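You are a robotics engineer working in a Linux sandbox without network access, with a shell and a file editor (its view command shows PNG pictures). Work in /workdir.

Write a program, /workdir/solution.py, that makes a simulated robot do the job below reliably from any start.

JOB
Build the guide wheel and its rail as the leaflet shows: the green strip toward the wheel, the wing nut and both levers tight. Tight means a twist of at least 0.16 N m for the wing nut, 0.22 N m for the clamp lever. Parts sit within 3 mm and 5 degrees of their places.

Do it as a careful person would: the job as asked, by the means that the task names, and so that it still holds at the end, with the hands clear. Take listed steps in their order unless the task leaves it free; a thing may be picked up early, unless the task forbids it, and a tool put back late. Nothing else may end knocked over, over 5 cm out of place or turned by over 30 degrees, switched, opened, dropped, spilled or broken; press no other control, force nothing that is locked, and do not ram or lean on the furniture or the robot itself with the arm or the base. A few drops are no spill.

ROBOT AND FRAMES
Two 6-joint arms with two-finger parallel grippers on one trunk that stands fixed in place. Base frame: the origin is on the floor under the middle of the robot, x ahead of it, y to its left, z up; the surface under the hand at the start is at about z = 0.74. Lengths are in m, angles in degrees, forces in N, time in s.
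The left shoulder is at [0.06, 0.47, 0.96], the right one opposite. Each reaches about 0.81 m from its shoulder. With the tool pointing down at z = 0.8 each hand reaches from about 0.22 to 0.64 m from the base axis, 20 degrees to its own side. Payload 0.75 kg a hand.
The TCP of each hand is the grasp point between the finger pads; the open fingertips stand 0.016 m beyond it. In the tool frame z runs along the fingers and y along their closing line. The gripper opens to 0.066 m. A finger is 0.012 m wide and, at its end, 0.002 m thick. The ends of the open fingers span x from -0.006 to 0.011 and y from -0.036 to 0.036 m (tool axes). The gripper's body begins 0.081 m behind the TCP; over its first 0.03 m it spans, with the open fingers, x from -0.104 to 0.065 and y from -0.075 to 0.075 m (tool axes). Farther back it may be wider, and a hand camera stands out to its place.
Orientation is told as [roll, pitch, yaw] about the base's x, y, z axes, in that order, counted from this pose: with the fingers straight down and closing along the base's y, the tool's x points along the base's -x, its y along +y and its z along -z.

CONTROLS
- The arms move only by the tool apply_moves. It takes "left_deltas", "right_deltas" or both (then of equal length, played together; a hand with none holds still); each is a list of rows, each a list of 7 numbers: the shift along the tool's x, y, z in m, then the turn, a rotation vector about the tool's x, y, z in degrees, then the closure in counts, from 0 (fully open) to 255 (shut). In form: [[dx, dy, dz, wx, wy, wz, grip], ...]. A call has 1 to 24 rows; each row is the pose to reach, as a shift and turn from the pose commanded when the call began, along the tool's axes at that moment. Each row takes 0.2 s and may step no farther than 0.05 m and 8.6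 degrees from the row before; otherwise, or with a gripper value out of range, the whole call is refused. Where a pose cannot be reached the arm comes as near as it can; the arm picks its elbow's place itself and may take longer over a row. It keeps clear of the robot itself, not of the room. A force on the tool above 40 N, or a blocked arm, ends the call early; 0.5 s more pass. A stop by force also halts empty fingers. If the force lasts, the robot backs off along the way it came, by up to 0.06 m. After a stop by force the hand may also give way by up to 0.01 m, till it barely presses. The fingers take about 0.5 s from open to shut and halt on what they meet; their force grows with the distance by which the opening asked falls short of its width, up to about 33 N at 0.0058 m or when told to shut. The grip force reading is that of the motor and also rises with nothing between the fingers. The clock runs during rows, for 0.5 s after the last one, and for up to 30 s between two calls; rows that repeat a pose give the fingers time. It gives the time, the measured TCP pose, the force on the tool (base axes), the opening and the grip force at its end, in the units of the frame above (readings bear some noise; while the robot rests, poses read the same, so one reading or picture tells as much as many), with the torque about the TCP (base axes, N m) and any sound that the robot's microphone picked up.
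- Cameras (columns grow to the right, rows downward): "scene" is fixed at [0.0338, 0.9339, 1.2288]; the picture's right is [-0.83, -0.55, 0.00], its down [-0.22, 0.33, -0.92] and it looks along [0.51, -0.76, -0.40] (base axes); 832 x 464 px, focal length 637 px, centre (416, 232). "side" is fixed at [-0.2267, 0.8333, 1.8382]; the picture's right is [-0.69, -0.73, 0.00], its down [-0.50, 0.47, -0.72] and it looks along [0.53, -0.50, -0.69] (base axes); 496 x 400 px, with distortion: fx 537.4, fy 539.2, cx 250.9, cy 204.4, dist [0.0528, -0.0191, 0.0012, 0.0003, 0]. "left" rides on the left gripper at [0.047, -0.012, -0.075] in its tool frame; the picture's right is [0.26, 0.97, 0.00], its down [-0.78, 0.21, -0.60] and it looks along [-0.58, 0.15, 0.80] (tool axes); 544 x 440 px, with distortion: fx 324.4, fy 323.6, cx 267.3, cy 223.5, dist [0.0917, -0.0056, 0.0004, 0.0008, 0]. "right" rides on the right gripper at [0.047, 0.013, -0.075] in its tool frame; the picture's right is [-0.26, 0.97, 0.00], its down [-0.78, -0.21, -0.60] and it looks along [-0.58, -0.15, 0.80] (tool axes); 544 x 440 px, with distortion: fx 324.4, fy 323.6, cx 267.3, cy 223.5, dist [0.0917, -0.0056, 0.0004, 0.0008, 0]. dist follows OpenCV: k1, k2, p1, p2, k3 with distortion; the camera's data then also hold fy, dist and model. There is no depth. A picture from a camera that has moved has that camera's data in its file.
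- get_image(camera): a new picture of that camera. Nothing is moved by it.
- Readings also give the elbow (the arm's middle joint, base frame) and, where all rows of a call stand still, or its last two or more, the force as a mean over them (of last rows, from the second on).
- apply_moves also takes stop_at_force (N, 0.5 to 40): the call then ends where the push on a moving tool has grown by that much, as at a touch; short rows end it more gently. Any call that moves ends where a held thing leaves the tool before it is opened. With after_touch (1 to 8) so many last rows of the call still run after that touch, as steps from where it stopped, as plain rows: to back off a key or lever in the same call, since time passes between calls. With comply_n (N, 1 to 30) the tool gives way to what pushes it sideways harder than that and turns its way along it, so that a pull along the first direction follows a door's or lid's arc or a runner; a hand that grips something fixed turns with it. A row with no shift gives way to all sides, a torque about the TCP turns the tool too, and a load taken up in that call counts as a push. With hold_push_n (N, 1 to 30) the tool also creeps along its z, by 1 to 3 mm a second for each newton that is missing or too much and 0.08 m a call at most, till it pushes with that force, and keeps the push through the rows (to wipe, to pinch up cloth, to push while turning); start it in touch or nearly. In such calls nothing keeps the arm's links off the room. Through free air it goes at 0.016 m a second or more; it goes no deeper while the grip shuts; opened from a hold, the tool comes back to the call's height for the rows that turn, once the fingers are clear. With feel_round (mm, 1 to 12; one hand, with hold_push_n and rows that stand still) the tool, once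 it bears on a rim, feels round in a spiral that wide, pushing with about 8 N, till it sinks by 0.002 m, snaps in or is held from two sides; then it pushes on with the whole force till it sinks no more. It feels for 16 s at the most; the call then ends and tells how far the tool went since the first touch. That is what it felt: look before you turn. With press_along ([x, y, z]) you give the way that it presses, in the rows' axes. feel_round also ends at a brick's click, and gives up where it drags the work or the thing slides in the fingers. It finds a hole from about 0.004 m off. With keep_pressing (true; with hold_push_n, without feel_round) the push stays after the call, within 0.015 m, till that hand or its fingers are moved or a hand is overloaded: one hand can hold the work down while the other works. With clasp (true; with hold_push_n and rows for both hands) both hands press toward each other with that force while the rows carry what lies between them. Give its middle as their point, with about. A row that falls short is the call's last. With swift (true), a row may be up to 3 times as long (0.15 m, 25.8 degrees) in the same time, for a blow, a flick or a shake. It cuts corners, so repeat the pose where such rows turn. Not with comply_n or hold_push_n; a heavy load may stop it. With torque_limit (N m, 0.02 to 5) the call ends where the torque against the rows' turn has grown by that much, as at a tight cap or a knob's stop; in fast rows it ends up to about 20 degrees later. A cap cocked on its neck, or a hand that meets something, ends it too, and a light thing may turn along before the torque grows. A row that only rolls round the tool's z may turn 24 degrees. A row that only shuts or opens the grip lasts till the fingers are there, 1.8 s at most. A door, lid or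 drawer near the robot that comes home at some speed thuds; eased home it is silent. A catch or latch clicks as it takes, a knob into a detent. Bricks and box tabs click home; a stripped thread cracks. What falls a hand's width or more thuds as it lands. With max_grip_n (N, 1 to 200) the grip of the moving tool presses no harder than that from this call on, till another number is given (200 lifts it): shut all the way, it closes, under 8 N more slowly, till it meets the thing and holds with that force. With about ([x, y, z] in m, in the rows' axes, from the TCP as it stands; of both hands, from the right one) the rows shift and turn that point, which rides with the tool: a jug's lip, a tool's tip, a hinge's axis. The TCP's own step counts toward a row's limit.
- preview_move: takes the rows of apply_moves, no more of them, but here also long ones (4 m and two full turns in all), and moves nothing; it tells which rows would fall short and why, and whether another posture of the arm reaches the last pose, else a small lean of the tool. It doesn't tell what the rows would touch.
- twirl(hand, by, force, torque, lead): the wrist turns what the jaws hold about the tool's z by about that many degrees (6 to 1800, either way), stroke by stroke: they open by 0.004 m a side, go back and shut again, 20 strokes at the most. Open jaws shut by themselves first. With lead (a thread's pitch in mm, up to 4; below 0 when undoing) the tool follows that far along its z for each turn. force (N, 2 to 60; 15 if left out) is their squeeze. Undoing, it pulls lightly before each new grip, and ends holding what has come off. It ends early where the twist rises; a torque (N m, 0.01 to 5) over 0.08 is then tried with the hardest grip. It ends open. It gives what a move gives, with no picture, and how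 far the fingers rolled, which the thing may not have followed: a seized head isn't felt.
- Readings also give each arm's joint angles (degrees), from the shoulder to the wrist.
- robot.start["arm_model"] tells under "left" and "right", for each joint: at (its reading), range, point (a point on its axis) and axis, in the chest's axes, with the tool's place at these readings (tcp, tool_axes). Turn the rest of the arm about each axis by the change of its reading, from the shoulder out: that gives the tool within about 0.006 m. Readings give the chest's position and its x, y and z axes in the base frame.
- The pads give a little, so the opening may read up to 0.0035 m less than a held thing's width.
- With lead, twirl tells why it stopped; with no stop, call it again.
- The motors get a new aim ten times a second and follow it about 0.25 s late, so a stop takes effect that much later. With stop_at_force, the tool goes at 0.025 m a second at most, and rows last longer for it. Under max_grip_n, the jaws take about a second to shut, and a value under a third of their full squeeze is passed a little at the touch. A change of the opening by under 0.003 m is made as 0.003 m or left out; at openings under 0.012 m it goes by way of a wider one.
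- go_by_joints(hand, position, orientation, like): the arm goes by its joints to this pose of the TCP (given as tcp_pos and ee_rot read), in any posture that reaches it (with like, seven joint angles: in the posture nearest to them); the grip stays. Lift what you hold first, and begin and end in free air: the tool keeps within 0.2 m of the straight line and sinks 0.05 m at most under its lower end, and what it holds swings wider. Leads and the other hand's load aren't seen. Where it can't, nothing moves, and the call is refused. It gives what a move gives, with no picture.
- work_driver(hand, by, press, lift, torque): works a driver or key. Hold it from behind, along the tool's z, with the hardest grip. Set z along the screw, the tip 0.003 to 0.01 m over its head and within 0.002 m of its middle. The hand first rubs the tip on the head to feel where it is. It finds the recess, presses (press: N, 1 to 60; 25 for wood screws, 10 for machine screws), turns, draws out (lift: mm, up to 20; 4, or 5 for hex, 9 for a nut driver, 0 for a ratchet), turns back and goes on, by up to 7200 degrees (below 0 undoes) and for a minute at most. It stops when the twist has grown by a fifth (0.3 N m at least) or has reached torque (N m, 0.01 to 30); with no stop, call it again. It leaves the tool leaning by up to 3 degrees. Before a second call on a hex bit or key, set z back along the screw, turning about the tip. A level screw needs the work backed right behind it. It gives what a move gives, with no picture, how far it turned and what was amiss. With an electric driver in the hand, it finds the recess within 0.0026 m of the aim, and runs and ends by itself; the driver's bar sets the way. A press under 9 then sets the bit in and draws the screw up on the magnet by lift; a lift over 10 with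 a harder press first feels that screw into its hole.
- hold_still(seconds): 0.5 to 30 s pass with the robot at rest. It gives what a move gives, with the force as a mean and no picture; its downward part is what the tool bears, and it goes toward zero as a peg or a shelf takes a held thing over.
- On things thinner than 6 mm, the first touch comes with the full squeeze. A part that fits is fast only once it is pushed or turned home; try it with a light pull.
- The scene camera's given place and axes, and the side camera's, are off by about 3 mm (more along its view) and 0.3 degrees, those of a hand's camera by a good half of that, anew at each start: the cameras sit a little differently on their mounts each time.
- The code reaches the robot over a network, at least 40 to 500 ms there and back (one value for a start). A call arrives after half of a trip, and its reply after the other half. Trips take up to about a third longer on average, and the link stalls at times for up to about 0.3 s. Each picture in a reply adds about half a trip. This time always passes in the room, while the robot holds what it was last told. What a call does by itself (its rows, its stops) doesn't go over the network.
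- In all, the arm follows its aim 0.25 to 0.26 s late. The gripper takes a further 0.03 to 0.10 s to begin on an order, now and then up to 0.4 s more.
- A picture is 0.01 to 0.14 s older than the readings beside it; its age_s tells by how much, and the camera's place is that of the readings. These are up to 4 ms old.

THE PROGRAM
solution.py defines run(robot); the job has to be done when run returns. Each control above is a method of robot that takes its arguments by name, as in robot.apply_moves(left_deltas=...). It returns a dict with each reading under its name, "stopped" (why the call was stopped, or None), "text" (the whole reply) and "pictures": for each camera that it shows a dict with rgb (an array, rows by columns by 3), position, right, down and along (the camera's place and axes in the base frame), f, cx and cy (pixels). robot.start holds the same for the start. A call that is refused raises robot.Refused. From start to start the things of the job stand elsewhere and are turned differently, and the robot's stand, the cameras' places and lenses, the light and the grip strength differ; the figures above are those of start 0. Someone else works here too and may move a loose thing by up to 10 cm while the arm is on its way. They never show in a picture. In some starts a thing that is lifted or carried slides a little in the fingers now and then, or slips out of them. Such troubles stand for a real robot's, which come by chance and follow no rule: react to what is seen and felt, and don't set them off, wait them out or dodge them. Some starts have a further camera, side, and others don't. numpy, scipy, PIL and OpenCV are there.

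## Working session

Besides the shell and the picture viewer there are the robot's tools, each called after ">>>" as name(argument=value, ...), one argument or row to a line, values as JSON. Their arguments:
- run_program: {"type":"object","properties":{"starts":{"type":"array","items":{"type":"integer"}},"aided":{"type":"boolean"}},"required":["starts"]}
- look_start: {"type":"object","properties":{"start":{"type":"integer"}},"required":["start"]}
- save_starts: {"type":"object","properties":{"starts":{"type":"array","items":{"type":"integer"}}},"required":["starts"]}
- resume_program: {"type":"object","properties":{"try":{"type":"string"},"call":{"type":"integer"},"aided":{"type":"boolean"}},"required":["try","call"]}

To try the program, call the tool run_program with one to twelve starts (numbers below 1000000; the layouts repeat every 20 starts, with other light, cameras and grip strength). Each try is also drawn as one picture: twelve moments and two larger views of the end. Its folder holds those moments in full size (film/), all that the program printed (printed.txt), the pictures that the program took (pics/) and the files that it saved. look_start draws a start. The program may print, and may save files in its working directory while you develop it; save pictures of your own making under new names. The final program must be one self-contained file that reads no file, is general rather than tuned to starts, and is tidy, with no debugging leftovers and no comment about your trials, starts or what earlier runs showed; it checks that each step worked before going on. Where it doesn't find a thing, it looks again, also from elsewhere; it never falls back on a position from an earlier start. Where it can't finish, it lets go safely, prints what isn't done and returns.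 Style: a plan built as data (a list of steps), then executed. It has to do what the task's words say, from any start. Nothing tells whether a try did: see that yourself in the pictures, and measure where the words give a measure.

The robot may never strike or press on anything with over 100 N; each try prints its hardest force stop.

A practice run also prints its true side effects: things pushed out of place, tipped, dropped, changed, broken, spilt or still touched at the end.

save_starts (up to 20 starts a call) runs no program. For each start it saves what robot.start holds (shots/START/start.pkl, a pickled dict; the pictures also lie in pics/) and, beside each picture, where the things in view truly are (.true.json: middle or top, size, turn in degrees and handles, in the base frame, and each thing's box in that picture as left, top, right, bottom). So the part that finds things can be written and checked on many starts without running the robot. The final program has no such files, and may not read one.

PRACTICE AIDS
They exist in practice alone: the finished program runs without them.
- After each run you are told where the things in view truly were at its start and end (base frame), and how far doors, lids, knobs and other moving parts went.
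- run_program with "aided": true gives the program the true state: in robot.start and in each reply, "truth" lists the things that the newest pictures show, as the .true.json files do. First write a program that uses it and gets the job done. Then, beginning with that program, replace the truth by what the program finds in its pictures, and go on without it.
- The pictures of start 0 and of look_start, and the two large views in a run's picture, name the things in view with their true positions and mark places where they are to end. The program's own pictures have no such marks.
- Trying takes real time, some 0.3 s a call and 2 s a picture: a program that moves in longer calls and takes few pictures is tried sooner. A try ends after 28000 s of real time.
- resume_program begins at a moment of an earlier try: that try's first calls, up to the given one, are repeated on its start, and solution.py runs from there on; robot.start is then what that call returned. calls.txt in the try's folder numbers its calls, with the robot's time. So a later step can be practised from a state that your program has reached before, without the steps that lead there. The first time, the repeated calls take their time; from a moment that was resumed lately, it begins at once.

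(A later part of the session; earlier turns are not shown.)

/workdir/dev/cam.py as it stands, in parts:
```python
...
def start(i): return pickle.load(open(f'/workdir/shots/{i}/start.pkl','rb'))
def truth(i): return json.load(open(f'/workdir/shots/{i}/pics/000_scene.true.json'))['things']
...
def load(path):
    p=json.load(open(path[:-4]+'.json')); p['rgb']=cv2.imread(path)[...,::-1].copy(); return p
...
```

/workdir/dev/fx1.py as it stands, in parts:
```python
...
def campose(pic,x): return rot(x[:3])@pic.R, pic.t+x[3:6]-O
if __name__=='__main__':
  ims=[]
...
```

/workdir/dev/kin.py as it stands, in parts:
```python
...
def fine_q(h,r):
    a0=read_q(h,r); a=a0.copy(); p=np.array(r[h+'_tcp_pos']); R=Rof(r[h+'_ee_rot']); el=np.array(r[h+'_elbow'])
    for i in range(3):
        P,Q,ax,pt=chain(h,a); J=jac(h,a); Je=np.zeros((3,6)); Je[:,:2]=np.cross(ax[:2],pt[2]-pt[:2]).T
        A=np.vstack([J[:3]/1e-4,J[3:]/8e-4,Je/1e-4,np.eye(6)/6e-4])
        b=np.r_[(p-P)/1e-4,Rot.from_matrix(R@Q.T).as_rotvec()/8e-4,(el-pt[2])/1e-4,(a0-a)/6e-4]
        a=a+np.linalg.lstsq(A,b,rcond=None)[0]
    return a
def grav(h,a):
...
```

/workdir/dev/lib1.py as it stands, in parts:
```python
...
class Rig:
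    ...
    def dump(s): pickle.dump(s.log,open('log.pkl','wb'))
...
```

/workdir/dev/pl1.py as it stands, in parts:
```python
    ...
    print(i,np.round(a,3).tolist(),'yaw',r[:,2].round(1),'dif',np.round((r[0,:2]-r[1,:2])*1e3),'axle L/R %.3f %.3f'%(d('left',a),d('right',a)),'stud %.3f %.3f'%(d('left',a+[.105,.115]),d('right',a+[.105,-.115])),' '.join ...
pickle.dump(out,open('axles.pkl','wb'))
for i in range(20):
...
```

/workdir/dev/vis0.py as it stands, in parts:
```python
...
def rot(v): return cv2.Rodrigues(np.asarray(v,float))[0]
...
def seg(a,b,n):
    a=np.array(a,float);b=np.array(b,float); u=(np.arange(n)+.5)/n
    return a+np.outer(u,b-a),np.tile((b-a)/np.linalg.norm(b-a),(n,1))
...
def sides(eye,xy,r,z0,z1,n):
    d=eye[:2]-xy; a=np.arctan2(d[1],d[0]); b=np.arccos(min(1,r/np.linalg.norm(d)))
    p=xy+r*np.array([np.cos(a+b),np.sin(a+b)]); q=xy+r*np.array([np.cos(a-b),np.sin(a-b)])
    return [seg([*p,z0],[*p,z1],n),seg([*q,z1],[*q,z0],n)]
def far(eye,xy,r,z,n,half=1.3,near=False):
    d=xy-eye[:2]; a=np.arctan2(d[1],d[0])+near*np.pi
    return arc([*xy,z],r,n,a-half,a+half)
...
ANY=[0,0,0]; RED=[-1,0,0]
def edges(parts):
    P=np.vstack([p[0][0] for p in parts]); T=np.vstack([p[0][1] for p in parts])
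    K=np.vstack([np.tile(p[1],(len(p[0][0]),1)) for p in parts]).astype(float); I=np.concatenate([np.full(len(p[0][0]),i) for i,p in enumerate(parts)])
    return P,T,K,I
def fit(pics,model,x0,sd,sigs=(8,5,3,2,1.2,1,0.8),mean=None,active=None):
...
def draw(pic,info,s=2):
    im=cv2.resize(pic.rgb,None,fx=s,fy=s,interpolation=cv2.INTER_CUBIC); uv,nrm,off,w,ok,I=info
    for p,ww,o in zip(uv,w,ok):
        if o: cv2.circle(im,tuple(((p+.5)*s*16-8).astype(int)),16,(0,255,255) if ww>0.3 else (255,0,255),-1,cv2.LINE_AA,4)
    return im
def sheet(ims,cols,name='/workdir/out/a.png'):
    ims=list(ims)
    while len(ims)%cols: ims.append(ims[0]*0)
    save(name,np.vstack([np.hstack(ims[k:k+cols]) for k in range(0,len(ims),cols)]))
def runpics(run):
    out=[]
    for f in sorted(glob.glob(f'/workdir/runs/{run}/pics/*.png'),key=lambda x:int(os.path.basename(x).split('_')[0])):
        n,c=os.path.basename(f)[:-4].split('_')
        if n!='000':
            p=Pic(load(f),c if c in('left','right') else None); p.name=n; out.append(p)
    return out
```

View /workdir/out/a.png

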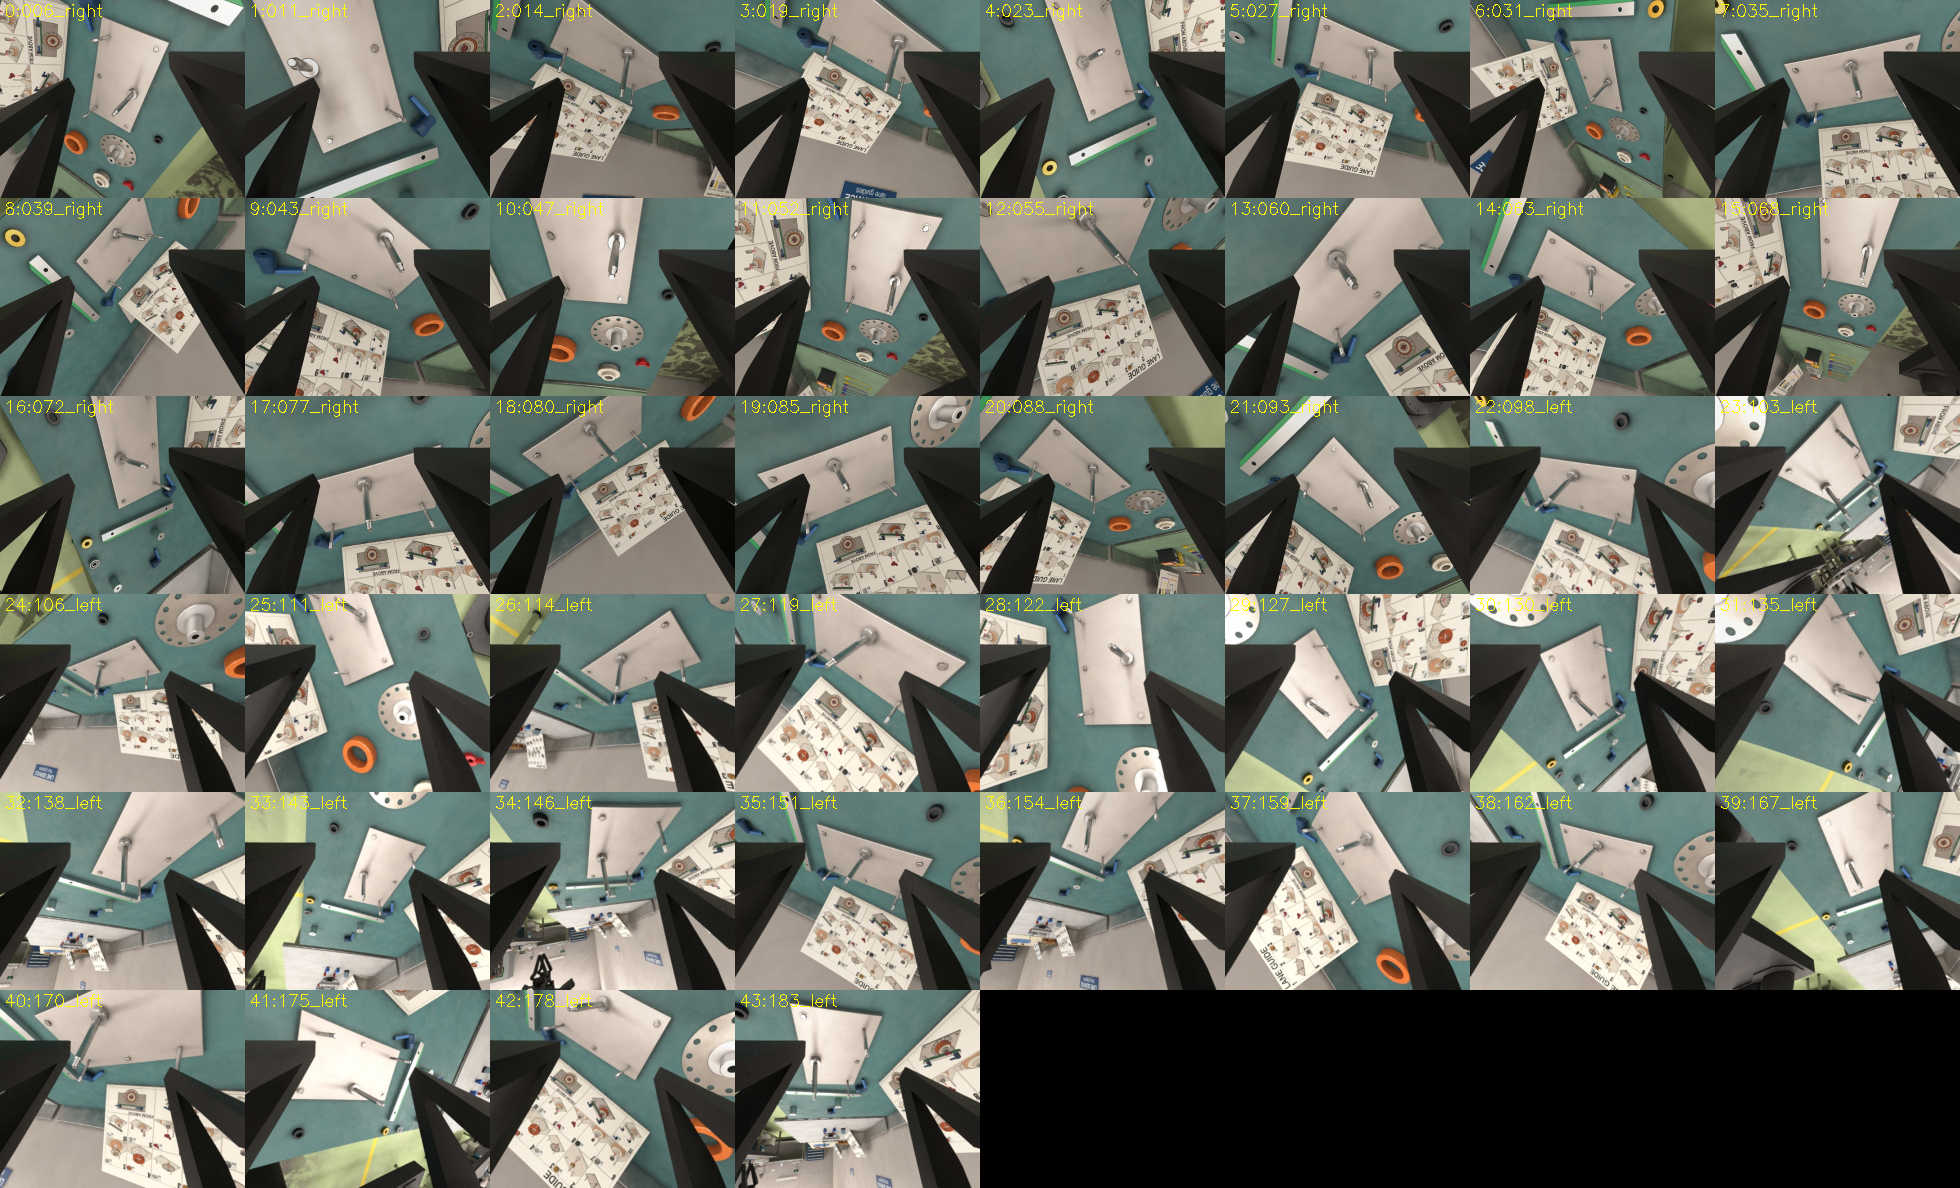

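```bash
cd /workdir; python3 - <<'E'
import cv2,numpy as np
def c(f,x,y,w=80,h=80,s=6):
    im=cv2.imread(f)[y:y+h,x:x+w]; return cv2.resize(im,(480,480),interpolation=cv2.INTER_CUBIC)
d='runs/004_start0/pics/'
a=[c(d+'009_right.png',255,130),c(d+'009_right.png',228,0),c(d+'014_right.png',240,125),c(d+'014_right.png',160,20),
c(d+'019_right.png',295,170),c(d+'043_right.png',175,115),c(d+'043_right.png',75,95),c(d+'037_right.png',215,210)]
cv2.imwrite('out/a.png',np.vstack([np.hstack(a[:4]),np.hstack(a[4:])]))
E
```

```text
(no output)
```

View /workdir/out/a.png

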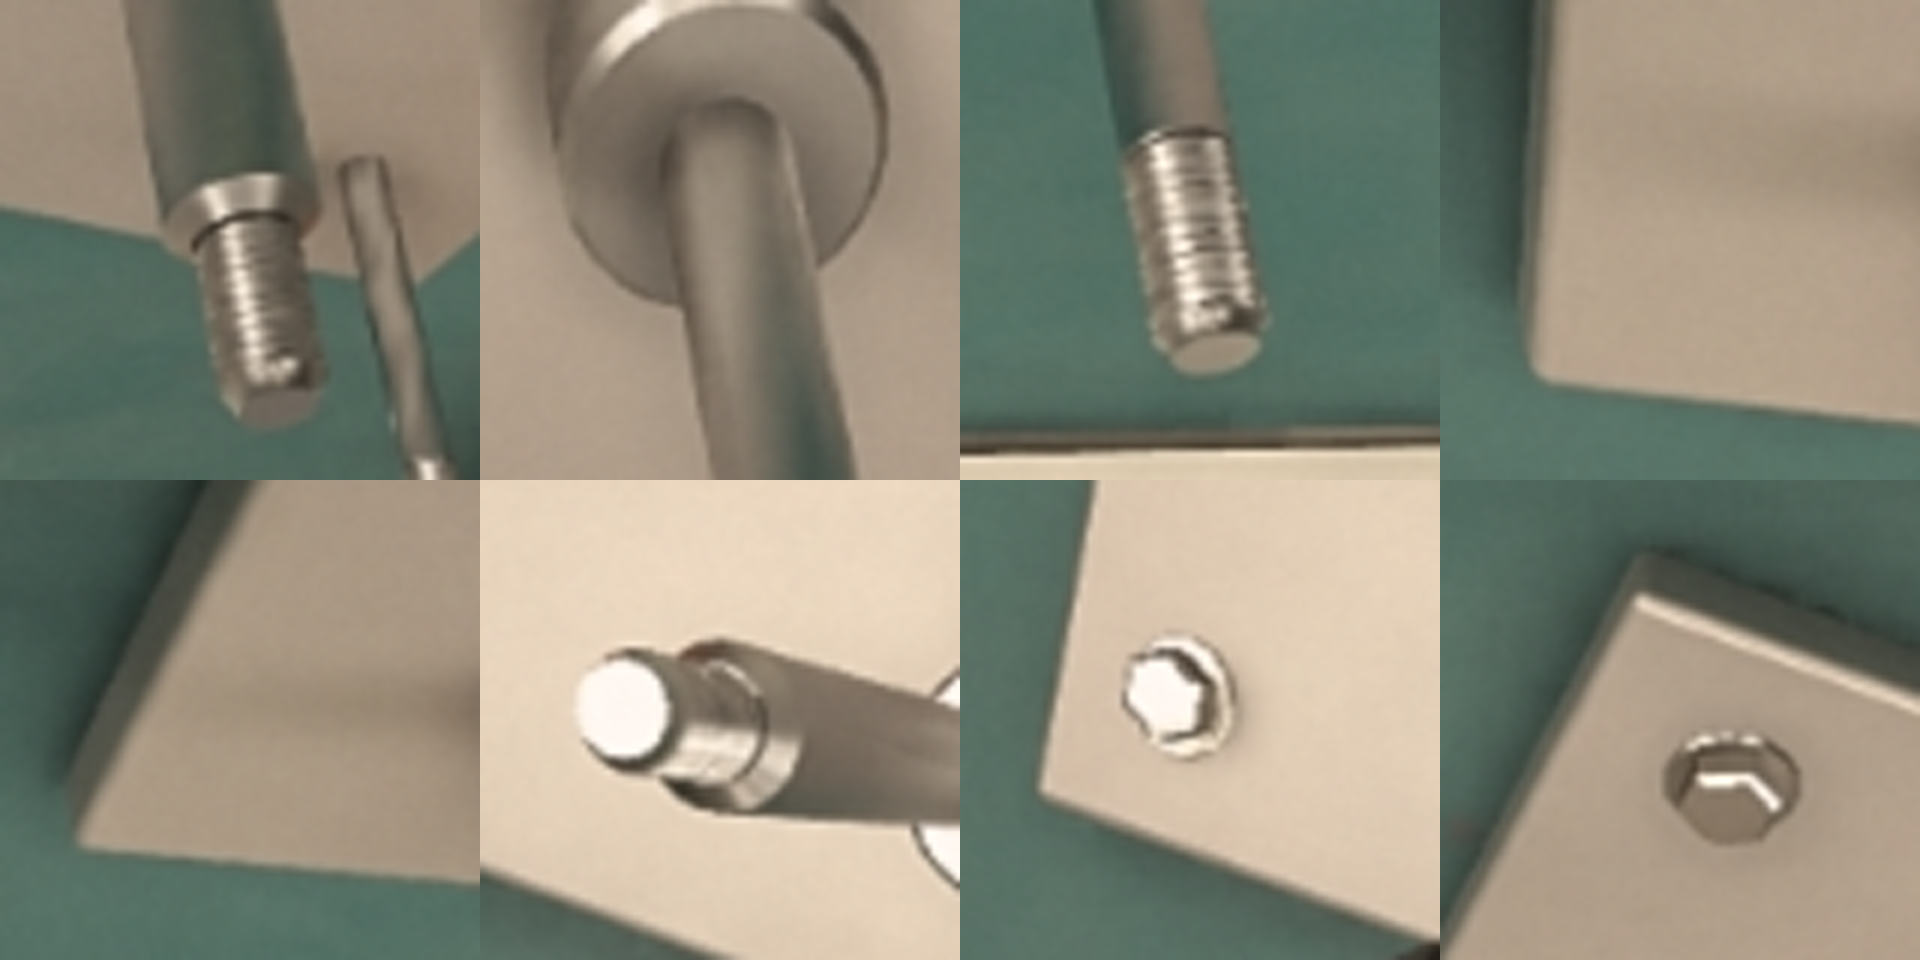

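```bash
cd /workdir/dev; cat > fx3.py <<'E'
from vis0 import *
import sys
ax=pickle.load(open('axles.pkl','rb'))
names='x0 x1 yc w sx syl syr zs za rc zc zsh rs rt rb nb rtop'.split()
D0=np.array([-.035,.135,0,.15,.105,.115,.115,.080,.124,.014,.022,.107,.006,.004,.0015,1.0,.0032]); zp=0.008
def fixture(D,eye,posts=True):
    x0,x1,yc,w,sx,syl,syr,zs,za,rc,zc,zsh,rs,rt,rb,nb,rtop=D; y0,y1=yc-w,yc+w
    c=np.array([[x0+rb,y0+rb,zp-rb],[x1-rb,y0+rb,zp-rb],[x1-rb,y1-rb,zp-rb],[x0+rb,y1-rb,zp-rb]]); E=[]
    for i,n in enumerate((30,50,30,50)):
        a,b=c[i],c[(i+1)%4]; t=(b-a)/np.linalg.norm(b-a); o=np.array([t[1],-t[0],0]); v=eye-a
        ang=np.arctan2(v@o,v[2])+np.pi/2
        if ang>np.pi/2: ang=np.pi/2+(nb-np.pi/2)*min(1,(ang-np.pi/2)/.3)
        s=rb*(np.sin(ang)*o+[0,0,np.cos(ang)]); E.append((seg(a+s,b+s,n),RED))
    if posts:
        o=np.zeros(2)
        E+=[(e,ANY) for e in sides(eye,o,rs,zc+.015,zsh,16)+[far(eye,o,rtop,za,8,0.9),far(eye,o,rc,zc,16,1.5)]]
        E+=[(e,ANY) for e in sides(eye,o,rt,za-.009,za-.001,4)]
        for s in (syl,-syr):
            o=np.array([sx,s]); E+=[(e,ANY) for e in sides(eye,o,rt,zp+.005,zs-.001,14)+[far(eye,o,rtop,zs,6,0.9)]]
    return edges(E)
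def campose(pic,x): return rot(x[:3])@pic.R, pic.t+x[3:6]-pic.O
if __name__=='__main__':
  for s in map(int,sys.argv[1:]):
    pics=runpics('008_start%d'%s); X=[]; keep=[]
    for pic in pics:
        pic.O=np.r_[ax[s],.74]
        def model(x,i):
            R,t=campose(pic,x); return *fixture(D0,t,False),R,t
        best=None
        for k in range(4):
            x0=np.zeros(6) if k==0 else np.r_[np.random.randn(3)*.035,0,0,0]
            x,C,info=fit([pic],model,x0,[.05]*3+[.008]*3,sigs=(16,16,12,8,5,3,2,1),mean=np.zeros(6))
            sc=info[0][3].sum()
            if best is None or sc>best[0]: best=sc,x,sc/info[0][4].sum()
            if best[2]>.75: break
        X.append(best[1])
    n=len(D0)
    def model(x,i):
        R,t=campose(pics[i],x[n+6*i:]); return *fixture(x[:n],t),R,t
    x0=np.r_[D0,np.ravel(X)]; sd=[.003]*n; sd[3]=1e-6; sd[-2]=.3; sd[-3]=1e-5
    x,C,info=fit(pics,model,x0,sd+([.05]*3+[.01]*3)*len(pics),sigs=(3,2,2,1.5,1,1,.8,.8),mean=np.r_[D0,np.zeros(6*len(pics))],active=lambda i:list(range(n))+list(range(n+6*i,n+6*i+6)))
    print(s,dict(zip(names,(x[:n]*1e3).round(2).tolist())))
    print([round(i[3].sum()/i[4].sum(),2) for i in info])
    pickle.dump([(p.name,p.hand,p.R,p.t,*campose(p,x[n+6*i:]),C[n+6*i:n+6*i+6,n+6*i:n+6*i+6],info[i][3].sum()/info[i][4].sum()) for i,p in enumerate(pics)],open('poses%d.pkl'%s,'wb'))
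    sheet([draw(p,i,1) for p,i in list(zip(pics,info))[::4]],4)
E
export OMP_NUM_THREADS=1 OPENBLAS_NUM_THREADS=1; (python3 fx3.py 0 14 > /tmp/o1 &  python3 fx3.py 8 > /tmp/o2; wait); sed 's/np.float64//g' /tmp/o1 /tmp/o2
```

```text
0 {'x0': -34.83, 'x1': 134.43, 'yc': -0.3, 'w': 150.0, 'sx': 105.43, 'syl': 115.34, 'syr': 114.93, 'zs': 75.2, 'za': 122.5, 'rc': 14.88, 'zc': 20.79, 'zsh': 107.0, 'rs': 5.85, 'rt': 2.94, 'rb': 1.5, 'nb': 1368.77, 'rtop': 2.49}
[(0.68), (0.75), (0.74), (0.68), (0.7), (0.76), (0.78), (0.81), (0.71), (0.72), (0.79), (0.72), (0.73), (0.83), (0.77), (0.78), (0.82), (0.71), (0.78), (0.77), (0.79), (0.76), (0.75), (0.71), (0.66), (0.81), (0.69), (0.68), (0.7), (0.75), (0.66), (0.64), (0.72), (0.81), (0.67), (0.71), (0.61), (0.77), (0.69), (0.73), (0.71), (0.83), (0.77), (0.73)]
14 {'x0': -34.84, 'x1': 134.53, 'yc': -0.13, 'w': 150.0, 'sx': 106.04, 'syl': 115.57, 'syr': 115.16, 'zs': 73.18, 'za': 121.34, 'rc': 14.77, 'zc': 21.25, 'zsh': 107.0, 'rs': 5.85, 'rt': 3.33, 'rb': 1.5, 'nb': 1178.56, 'rtop': 4.77}
[(0.77), (0.68), (0.73), (0.63), (0.74), (0.73), (0.77), (0.74), (0.73), (0.72), (0.77), (0.82), (0.76), (0.83), (0.73), (0.84), (0.75), (0.76), (0.76), (0.76), (0.76), (0.72), (0.73), (0.74), (0.71), (0.81), (0.75), (0.65), (0.84), (0.77), (0.75), (0.76), (0.74), (0.73), (0.75), (0.77), (0.64), (0.71), (0.71), (0.73), (0.7), (0.74), (0.69), (0.73)]
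8 {'x0': -34.89, 'x1': 134.4, 'yc': -0.2, 'w': 150.0, 'sx': 105.61, 'syl': 115.39, 'syr': 115.16, 'zs': 74.72, 'za': 120.42, 'rc': 14.86, 'zc': 20.91, 'zsh': 107.0, 'rs': 5.82, 'rt': 3.31, 'rb': 1.5, 'nb': 1277.04, 'rtop': 5.09}
[(0.72), (0.75), (0.71), (0.68), (0.83), (0.73), (0.78), (0.8), (0.73), (0.72), (0.77), (0.75), (0.72), (0.71), (0.79), (0.76), (0.8), (0.74), (0.79), (0.74), (0.82), (0.77), (0.7), (0.74), (0.74), (0.72), (0.76), (0.71), (0.72), (0.71), (0.75), (0.76), (0.68), (0.77), (0.74), (0.77), (0.72), (0.74), (0.7), (0.77), (0.72), (0.69), (0.74), (0.76)]
```

View /workdir/out/a.png

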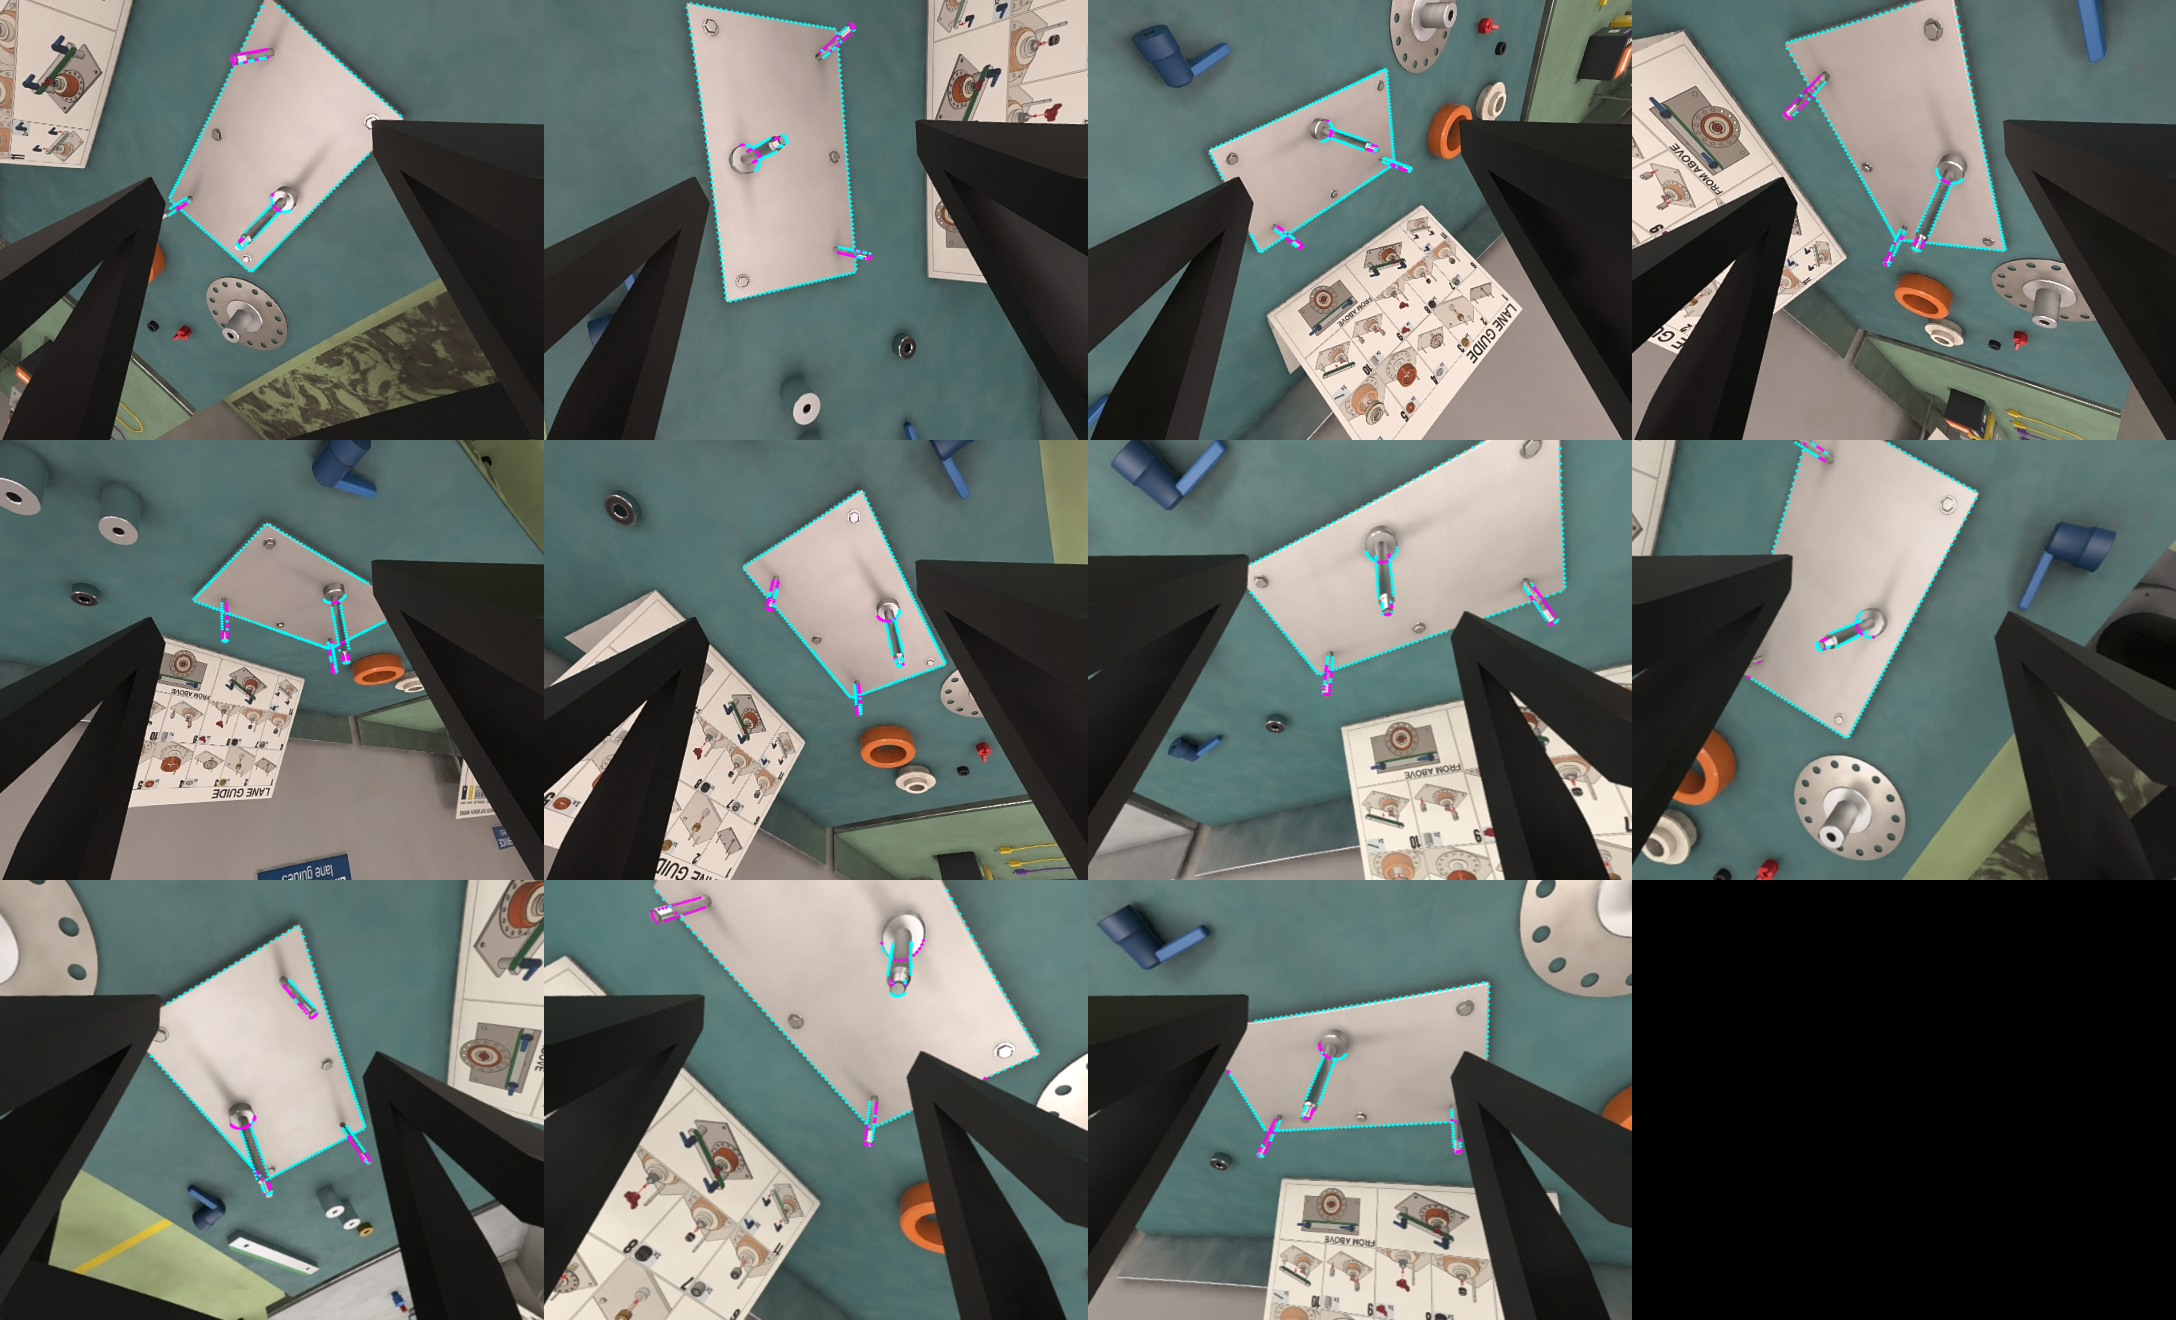

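```bash
cd /workdir/dev; cat > em1.py <<'E'
from vis0 import *
from scipy.optimize import least_squares
ax=pickle.load(open('axles.pkl','rb'))
def data(s):
    log=pickle.load(open(f'/workdir/runs/008_start{s}/log.pkl','rb')); P=pickle.load(open(f'poses{s}.pkl','rb')); out=[]; k=0
    for i,l in enumerate(log):
        if l[0]=='get_image':
            r=log[i-1][2]; name,h,R0_,t0,R,t,C,sc=P[k]; k+=1
            q=fine_q(h,r); p,Q=fk(h,q); out.append(dict(h=h,q=q,r=r,c=l[3][h],mR=Q.T@R0_,mt=Q.T@(t0-p),R=R,t=t,C=C,s=s))
    return out
if __name__=='__main__':
  for s in (0,8,14):
    d=data(s)
    for h in ('left','right'):
        e=[x for x in d if x['h']==h]
        mR=Rot.from_matrix([x['mR'] for x in e]).mean().as_matrix(); mt=np.mean([x['mt'] for x in e],0)
        print(s,h,mt*1e3,np.round(Rot.from_matrix(mR).as_rotvec(),5).tolist(),'sd',np.std([x['mt'] for x in e],0)*1e3)
        def res(x,show=False):
            o=[]
            for m in e:
                g=grav(h,m['q']); dq=x[:6].copy(); dq[1]+=x[6]*g[1,0]+x[7]*g[1,2]+x[8]*g[1,3]; dq[2]+=x[9]*g[2,2]+x[10]*g[2,3]; dq[3]+=x[11]*g[3,3]; dq[4]+=x[12]*g[4,3]
                p,Q=fk(h,m['q']+dq); R=Q@rot(x[13:16])@mR; t=p+Q@(mt+x[16:19])-np.r_[ax[s],.74]-x[19:22]
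                r=np.r_[Rot.from_matrix(m['R']@R.T).as_rotvec(),m['t']-t]
                if show: print(np.degrees(r[:3]),r[3:]*1e3,'|',np.degrees(np.sqrt(np.diag(m['C'])[:3])),np.sqrt(np.diag(m['C'])[3:])*1e3)
                o.append(np.linalg.solve(np.linalg.cholesky(m['C']*2+np.diag([.003]*3+[.001]*3)**2),r))
            return np.r_[np.ravel(o),x/np.array([.05]*6+[.2]*7+[.005]*3+[.002]*3+[.005]*3)]
        x=least_squares(res,np.zeros(22),loss='soft_l1').x
        print(' off',np.degrees(x[:6]),'flex',np.degrees(x[6:13]),'cam',np.degrees(x[13:16]),x[16:19]*1e3,'base',x[19:]*1e3,'rms',np.sqrt(np.mean(res(x)**2)))
        if s==8: res(x,True)
E
python3 em1.py
```

```text
0 left [ 47.25 -12.4  -75.33] [-0.54387, -0.41881, 1.26542] sd [0.34 0.28 0.15]
 off [-0.2   0.67 -0.2  -0.45  3.66  2.61] flex [ 0.34 -1.54 -1.4  -1.34  0.48  2.6   0.69] cam [0.05 0.14 0.04] [ 1.48 -1.55  1.01] base [-15.82   6.91   3.18] rms 0.8597126659048797
0 right [ 46.88  12.75 -75.29] [-0.44873, -0.58413, 1.7609] sd [0.38 0.44 0.19]
 off [ 1.37  0.48 -0.42 -3.38 -1.33  6.18] flex [ 0.48 -1.17  0.48  0.19  0.    3.13  1.73] cam [-0.28 -0.04  0.02] [-0.16  0.17 -0.57] base [ 0.08  9.27 -1.13] rms 0.548817070337241
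8 left [ 47.4  -12.49 -75.55] [-0.54424, -0.41939, 1.26319] sd [0.3  0.42 0.16]
 off [-1.    0.75  0.23  3.56 -0.97  3.37] flex [-0.01 -2.01  0.93 -0.37 -1.92  0.58  1.58] cam [-0.21  0.02  0.02] [-2.35  0.46  0.94] base [2.08 2.82 0.88] rms 0.5506702671108769
[0.04 0.09 0.07] [ 0.26 -0.14 -0.05] | [0.11 0.14 0.1 ] [0.61 0.75 1.03]
[ 0.09 -0.07 -0.03] [-0.11 -0.06  0.69] | [0.09 0.11 0.06] [0.59 0.38 0.68]
[-0.01  0.12 -0.04] [0.72 0.09 1.33] | [0.13 0.17 0.13] [1.08 1.03 1.87]
[0.25 1.16 0.06] [ 5.96 -1.17  8.1 ] | [0.22 0.16 0.11] [1.04 1.68 1.07]
[0.   0.14 0.04] [ 0.49 -0.17  0.7 ] | [0.12 0.15 0.09] [0.76 0.8  1.14]
[-0.01 -0.03  0.06] [-0.13 -0.23 -0.13] | [0.08 0.13 0.07] [0.42 0.48 0.67]
[-0.07 -0.06  0.02] [-1.02  0.31 -0.7 ] | [0.09 0.13 0.07] [0.71 0.61 0.55]
[0.39 0.28 0.16] [ 1.42 -3.01  3.21] | [0.17 0.17 0.1 ] [1.13 1.2  1.13]
[-0.01 -0.01 -0.02] [ 0.15  0.39 -0.22] | [0.14 0.17 0.08] [0.9  0.73 1.39]
[-0.06 -0.11 -0.09] [-0.65  0.77 -1.2 ] | [0.12 0.13 0.09] [0.66 0.66 0.86]
[ 0.01 -0.04 -0.  ] [-0.04 -0.28 -0.71] | [0.11 0.13 0.09] [0.57 0.65 0.83]
[-0.12 -0.2  -0.01] [-1.04  0.2  -1.95] | [0.15 0.17 0.09] [1.21 0.94 1.48]
[-0.02 -0.15 -0.02] [-0.54 -0.22 -0.82] | [0.09 0.12 0.08] [0.66 0.42 0.8 ]
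[-0.05  0.04 -0.03] [ 0.51  0.47 -0.4 ] | [0.1  0.14 0.1 ] [0.66 0.84 1.01]
[-0.06  0.01 -0.01] [-0.29  0.44  0.24] | [0.14 0.16 0.1 ] [0.96 0.95 1.22]
[0.04 0.23 0.02] [ 0.93 -0.01  1.11] | [0.1  0.17 0.08] [0.86 0.67 1.09]
[0.17 0.27 0.18] [ 0.29 -1.15  2.38] | [0.14 0.17 0.11] [0.87 1.01 1.56]
[ 0.1  -0.09 -0.  ] [-0.76 -0.47  0.33] | [0.15 0.16 0.1 ] [1.02 0.85 1.06]
[-0.06 -0.1  -0.03] [-0.07  0.11 -0.85] | [0.1  0.11 0.07] [0.41 0.49 0.64]
[ 0.08  0.05 -0.06] [ 0.75 -0.42  0.74] | [0.12 0.14 0.06] [0.79 0.6  0.76]
[-0.08 -0.15 -0.09] [-0.96  0.77 -1.05] | [0.12 0.15 0.07] [0.75 0.78 1.04]
[ 0.03 -0.18  0.02] [-1.09  0.1   0.22] | [0.1  0.12 0.07] [0.69 0.4  0.79]
8 right [ 47.54  12.87 -75.64] [-0.44783, -0.58299, 1.75944] sd [0.49 0.54 0.24]
 off [ 0.05  1.03 -1.23 -0.19 -0.6   2.24] flex [ 0.07 -2.34 -0.18  2.83  1.4   0.37 -1.3 ] cam [-0.19 -0.05  0.02] [-1.66 -0.3   0.52] base [ 1.63 -0.08  0.73] rms 0.46777127360583637
[-0.21  0.29  0.08] [1.02 0.29 2.75] | [0.16 0.16 0.08] [0.94 0.89 1.19]
[-0.03 -0.17  0.06] [-0.82  0.49  0.07] | [0.11 0.12 0.06] [0.53 0.47 0.34]
[ 0.07 -0.03  0.1 ] [-0.11 -0.31 -0.54] | [0.1  0.14 0.11] [0.51 0.74 1.03]
[ 0.02 -0.11 -0.06] [-0.19  1.09 -1.01] | [0.11 0.14 0.12] [0.46 0.85 0.98]
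[-0.05 -0.24  0.03] [-1.41 -0.13 -2.35] | [0.13 0.14 0.08] [0.8  0.83 0.86]
[-0.08  0.35 -0.07] [1.35 0.55 2.57] | [0.12 0.17 0.11] [0.84 1.03 1.24]
[-0.01  0.04 -0.08] [-0.08  0.07  0.88] | [0.15 0.17 0.13] [1.22 1.3  1.83]
[0.05 0.13 0.04] [ 0.75 -0.78  0.25] | [0.1  0.14 0.08] [0.71 0.71 0.78]
[-0.23  0.27 -0.03] [0.98 0.45 2.24] | [0.14 0.19 0.11] [1.07 1.11 1.75]
[ 0.15 -0.1   0.07] [-0.45 -0.85 -0.87] | [0.12 0.14 0.08] [0.62 0.69 0.7 ]
[ 0.42 -0.02  0.07] [-0.14 -1.8  -0.71] | [0.12 0.11 0.11] [0.49 0.61 0.55]
[-0.02 -0.09 -0.01] [-0.16  0.37  0.78] | [0.12 0.13 0.06] [0.78 0.58 0.72]
[ 0.02  0.01 -0.38] [-0.4   1.66 -0.24] | [0.1  0.11 0.11] [0.43 0.51 0.54]
[-0.03 -0.14 -0.06] [-0.46  0.31 -0.95] | [0.07 0.12 0.07] [0.48 0.3  0.41]
[-0.05 -0.04 -0.01] [-0.43  0.1   0.07] | [0.14 0.18 0.1 ] [1.08 1.09 1.22]
[-0.14  0.08 -0.02] [0.55 0.96 2.17] | [0.14 0.14 0.09] [0.95 0.91 0.96]
[-0.08 -0.28 -0.06] [-0.4   0.17 -3.05] | [0.13 0.17 0.09] [0.82 0.82 1.37]
[-0.04  0.13 -0.04] [0.91 0.4  0.14] | [0.09 0.13 0.08] [0.5  0.47 0.79]
[ 0.08  0.1  -0.02] [ 0.61 -0.09  0.7 ] | [0.08 0.13 0.09] [0.57 0.71 0.84]
[ 0.08 -0.1   0.07] [-0.13  0.   -0.79] | [0.1  0.16 0.07] [0.8  0.61 0.86]
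[-0.09  0.02 -0.03] [-0.79  0.06  0.34] | [0.12 0.14 0.1 ] [0.76 0.84 1.11]
[-0.39  0.29 -0.02] [1.44 1.82 3.  ] | [0.16 0.16 0.08] [1.03 1.08 1.12]
14 left [ 47.11 -12.45 -75.28] [-0.54457, -0.4191, 1.26397] sd [0.25 0.31 0.14]
 off [-0.67  0.23  0.7   1.57 -1.5  -0.  ] flex [ 0.16 -0.16 -0.83 -2.32  1.45  2.21  0.56] cam [-0.11  0.04  0.01] [-1.03 -0.28  0.7 ] base [ 5.85 -1.   -2.69] rms 0.45717256632766495
14 right [ 46.9   12.63 -75.18] [-0.44852, -0.58304, 1.75906] sd [0.51 0.48 0.15]
 off [-0.69  1.28 -0.12  1.35 -0.61  0.74] flex [ 0.51 -4.6   1.27  1.36 -2.12 -0.78  0.76] cam [-0.11 -0.04 -0.  ] [-0.27  0.5  -0.58] base [ 5.24 -1.32  1.61] rms 0.5898409162123317
```

```bash
cd /workdir/dev; cat > fx4.py <<'E'
from vis0 import *
import sys
ax=pickle.load(open('axles.pkl','rb'))
names='x0 x1 yc w sx syl syr zs za rc zc zsh rs rt rb nb rtop rth zp0'.split()
D0=np.array([-.035,.135,0,.15,.105,.115,.115,.077,.124,.015,.021,.107,.006,.004,.0015,1.25,.0032,.0038,.008]); zp=0.008
def onplate(eye,P):
    Q=eye+(P-eye)*((zp-eye[2])/(P[:,2]-eye[2]))[:,None]; return np.minimum(np.minimum(Q[:,0]+.035,.135-Q[:,0]),.15-abs(Q[:,1]))
def fixture(D,eye,posts=True,eye0=None):
    x0,x1,yc,w,sx,syl,syr,zs,za,rc,zc,zsh,rs,rt,rb,nb,rtop,rth,zp0=D; y0,y1=yc-w,yc+w
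    c=np.array([[x0+rb,y0+rb,zp-rb],[x1-rb,y0+rb,zp-rb],[x1-rb,y1-rb,zp-rb],[x0+rb,y1-rb,zp-rb]]); E=[]
    for i,n in enumerate((30,50,30,50)):
        a,b=c[i],c[(i+1)%4]; t=(b-a)/np.linalg.norm(b-a); o=np.array([t[1],-t[0],0]); v=eye-a
        ang=np.arctan2(v@o,v[2])+np.pi/2
        if ang>np.pi/2: ang=np.pi/2+(nb-np.pi/2)*min(1,(ang-np.pi/2)/.3)
        s=rb*(np.sin(ang)*o+[0,0,np.cos(ang)]); E.append((seg(a+s,b+s,n),RED))
    if posts:
        o=np.zeros(2); UPK=[.4,.4,.4]
        E+=[(e,UPK) for e in sides(eye,o,rs,zc+.015,zsh,16)]
        E+=[(e,RED) for e in sides(eye,o,rth,za-.011,za-.001,5)+[far(eye,o,rtop,za,8,0.9)]]
        for s in (syl,-syr):
            o=np.array([sx,s]); E+=[(e,UPK) for e in sides(eye,o,rt,zp+.003,zs-.02,10)]+[(e,RED) for e in sides(eye,o,rth,zs-.013,zs-.001,5)+[far(eye,o,rtop,zs,6,0.9)]]
    P,T,K,I=edges(E); m=onplate(eye,P)
    bad=(I>3)&np.where(K[:,0]>0,m<.004,m>-.004); K[bad]=1e-9
    return P,T,K,I
def campose(pic,x): return rot(x[:3])@pic.R, pic.t+x[3:6]-pic.O
if __name__=='__main__':
  for s in map(int,sys.argv[1:]):
    pics=runpics('008_start%d'%s); X=[]; keep=[]
    if s==0: pp=runpics('004_start0'); pics+=[pp[i] for i in (0,1,2,3,5,13,14,15,16)]
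    for pic in pics:
        pic.O=np.r_[ax[s] if s else [.538,.02],.74]
        def model(x,i):
            R,t=campose(pic,x); return *fixture(D0,t,post),R,t
        best=None
        for k in range(4):
            x0=np.zeros(6) if k==0 else np.r_[np.random.randn(3)*.035,0,0,0]; post=False
            x,C,info=fit([pic],model,x0,[.05]*3+[.008]*3,sigs=(16,16,12,8,5,3,2),mean=np.zeros(6)); post=True
            x,C,info=fit([pic],model,x,[.05]*3+[.008]*3,sigs=(6,5,3,2,1),mean=np.zeros(6))
            m=info[0][5]<4; sc=info[0][3][m].sum()
            if best is None or sc>best[0]: best=sc,x,sc/info[0][4][m].sum()
            if best[2]>.8: break
        X.append(best[1])
    n=len(D0)
    def model(x,i):
        R,t=campose(pics[i],x[n+6*i:]); return *fixture(x[:n],t),R,t
    x0=np.r_[D0,np.ravel(X)]; sd=[.003]*n; sd[3]=1e-6; sd[15]=.3; sd[14]=1e-5
    x,C,info=fit(pics,model,x0,sd+([.05]*3+[.01]*3)*len(pics),sigs=(3,2,2,1.5,1,1,.8,.8),mean=np.r_[D0,np.zeros(6*len(pics))],active=lambda i:list(range(n))+list(range(n+6*i,n+6*i+6)))
    print(s,dict(zip(names,(x[:n]*1e3).round(2).tolist())))
    pickle.dump([(p.name,p.hand,p.R,p.t,campose(p,x[n+6*i:])[0],campose(p,x[n+6*i:])[1],C[n+6*i:n+6*i+6,n+6*i:n+6*i+6],info[i][3].sum()/info[i][4].sum()) for i,p in enumerate(pics)],open('poses%d.pkl'%s,'wb'))
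    if s==0: sheet([draw(p,i,2)[:660,200:900] for p,i in list(zip(pics,info))[-9:-3]],3)
E
export OMP_NUM_THREADS=1 OPENBLAS_NUM_THREADS=1; (python3 fx4.py 8 14 > /tmp/o1 &  python3 fx4.py 0 > /tmp/o2; wait); cat /tmp/o1 /tmp/o2
python3 - <<'E'
import cam,numpy as np
for i in range(20):
    s=cam.start(i); print(i,s['chest position'],s['chest axes'][0],s['arm_model']['left']['point'][1],cam.truth(i)[0]['foot_top_z'])
E
```

```text
8 {'x0': -34.87, 'x1': 134.23, 'yc': -0.25, 'w': 150.0, 'sx': 104.85, 'syl': 115.2, 'syr': 115.82, 'zs': 78.47, 'za': 125.8, 'rc': 15.0, 'zc': 21.0, 'zsh': 107.0, 'rs': 5.82, 'rt': 4.35, 'rb': 1.5, 'nb': 1493.15, 'rtop': -3.11, 'rth': 2.9, 'zp0': 8.0}
14 {'x0': -34.75, 'x1': 134.51, 'yc': -0.16, 'w': 150.0, 'sx': 105.3, 'syl': 115.61, 'syr': 115.63, 'zs': 79.06, 'za': 126.33, 'rc': 15.0, 'zc': 21.0, 'zsh': 107.0, 'rs': 5.86, 'rt': 4.24, 'rb': 1.5, 'nb': 1508.07, 'rtop': -4.15, 'rth': 2.44, 'zp0': 8.0}
0 {'x0': -34.68, 'x1': 134.8, 'yc': -0.17, 'w': 150.0, 'sx': 105.42, 'syl': 115.52, 'syr': 115.66, 'zs': 78.73, 'za': 125.6, 'rc': 15.0, 'zc': 21.0, 'zsh': 107.0, 'rs': 5.87, 'rt': 4.2, 'rb': 1.5, 'nb': 1581.19, 'rtop': -3.65, 'rth': 2.3, 'zp0': 8.0}
0 [0.0, 0.0, 0.9599] [1.0, 0.0004, 0.0] [0.06, 0.47, 0.0] [0.74, 0.754]
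1 [-0.0, -0.0001, 0.96] [1.0, 0.0, 0.0] [0.06, 0.47, 0.0] [0.74, 0.754]
2 [-0.0002, 0.0001, 0.9599] [1.0, 0.0, 0.0] [0.06, 0.47, 0.0] [0.74, 0.754]
3 [-0.0001, 0.0, 0.9599] [1.0, 0.0, 0.0] [0.06, 0.47, 0.0] [0.74, 0.754]
4 [0.0001, 0.0001, 0.9602] [1.0, 0.0004, 0.0] [0.06, 0.47, 0.0] [0.74, 0.754]
5 [-0.0, -0.0001, 0.9601] [1.0, 0.0, 0.0] [0.06, 0.47, 0.0] [0.74, 0.754]
6 [0.0001, 0.0, 0.96] [1.0, 0.0, 0.0] [0.06, 0.47, 0.0] [0.74, 0.754]
7 [0.0, -0.0001, 0.9601] [1.0, 0.0, 0.0] [0.06, 0.47, 0.0] [0.74, 0.754]
8 [0.0001, 0.0001, 0.9597] [1.0, 0.0, 0.0] [0.06, 0.47, 0.0] [0.74, 0.754]
9 [0.0002, 0.0, 0.9599] [1.0, 0.0, 0.0] [0.06, 0.47, 0.0] [0.74, 0.754]
10 [-0.0001, -0.0, 0.9601] [1.0, 0.0, 0.0] [0.06, 0.47, 0.0] [0.74, 0.754]
11 [-0.0002, 0.0001, 0.96] [1.0, 0.0004, 0.0] [0.06, 0.47, 0.0] [0.74, 0.754]
12 [0.0001, -0.0001, 0.9599] [1.0, 0.0, 0.0] [0.06, 0.47, 0.0] [0.74, 0.754]
13 [0.0, -0.0, 0.9602] [1.0, 0.0, 0.0] [0.06, 0.47, 0.0] [0.74, 0.754]
14 [0.0, 0.0001, 0.9602] [1.0, 0.0, 0.0] [0.06, 0.47, 0.0] [0.74, 0.754]
15 [-0.0001, -0.0, 0.9599] [1.0, 0.0004, 0.0] [0.06, 0.47, 0.0] [0.74, 0.754]
16 [-0.0, -0.0001, 0.96] [1.0, 0.0, 0.0] [0.06, 0.47, 0.0] [0.74, 0.754]
17 [0.0, 0.0001, 0.9601] [1.0, 0.0, 0.0] [0.06, 0.47, 0.0] [0.74, 0.754]
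18 [-0.0, -0.0, 0.9599] [1.0, 0.0, 0.0] [0.06, 0.47, 0.0] [0.74, 0.754]
19 [0.0001, -0.0, 0.9601] [1.0, 0.0004, 0.0] [0.06, 0.47, 0.0] [0.74, 0.754]
```

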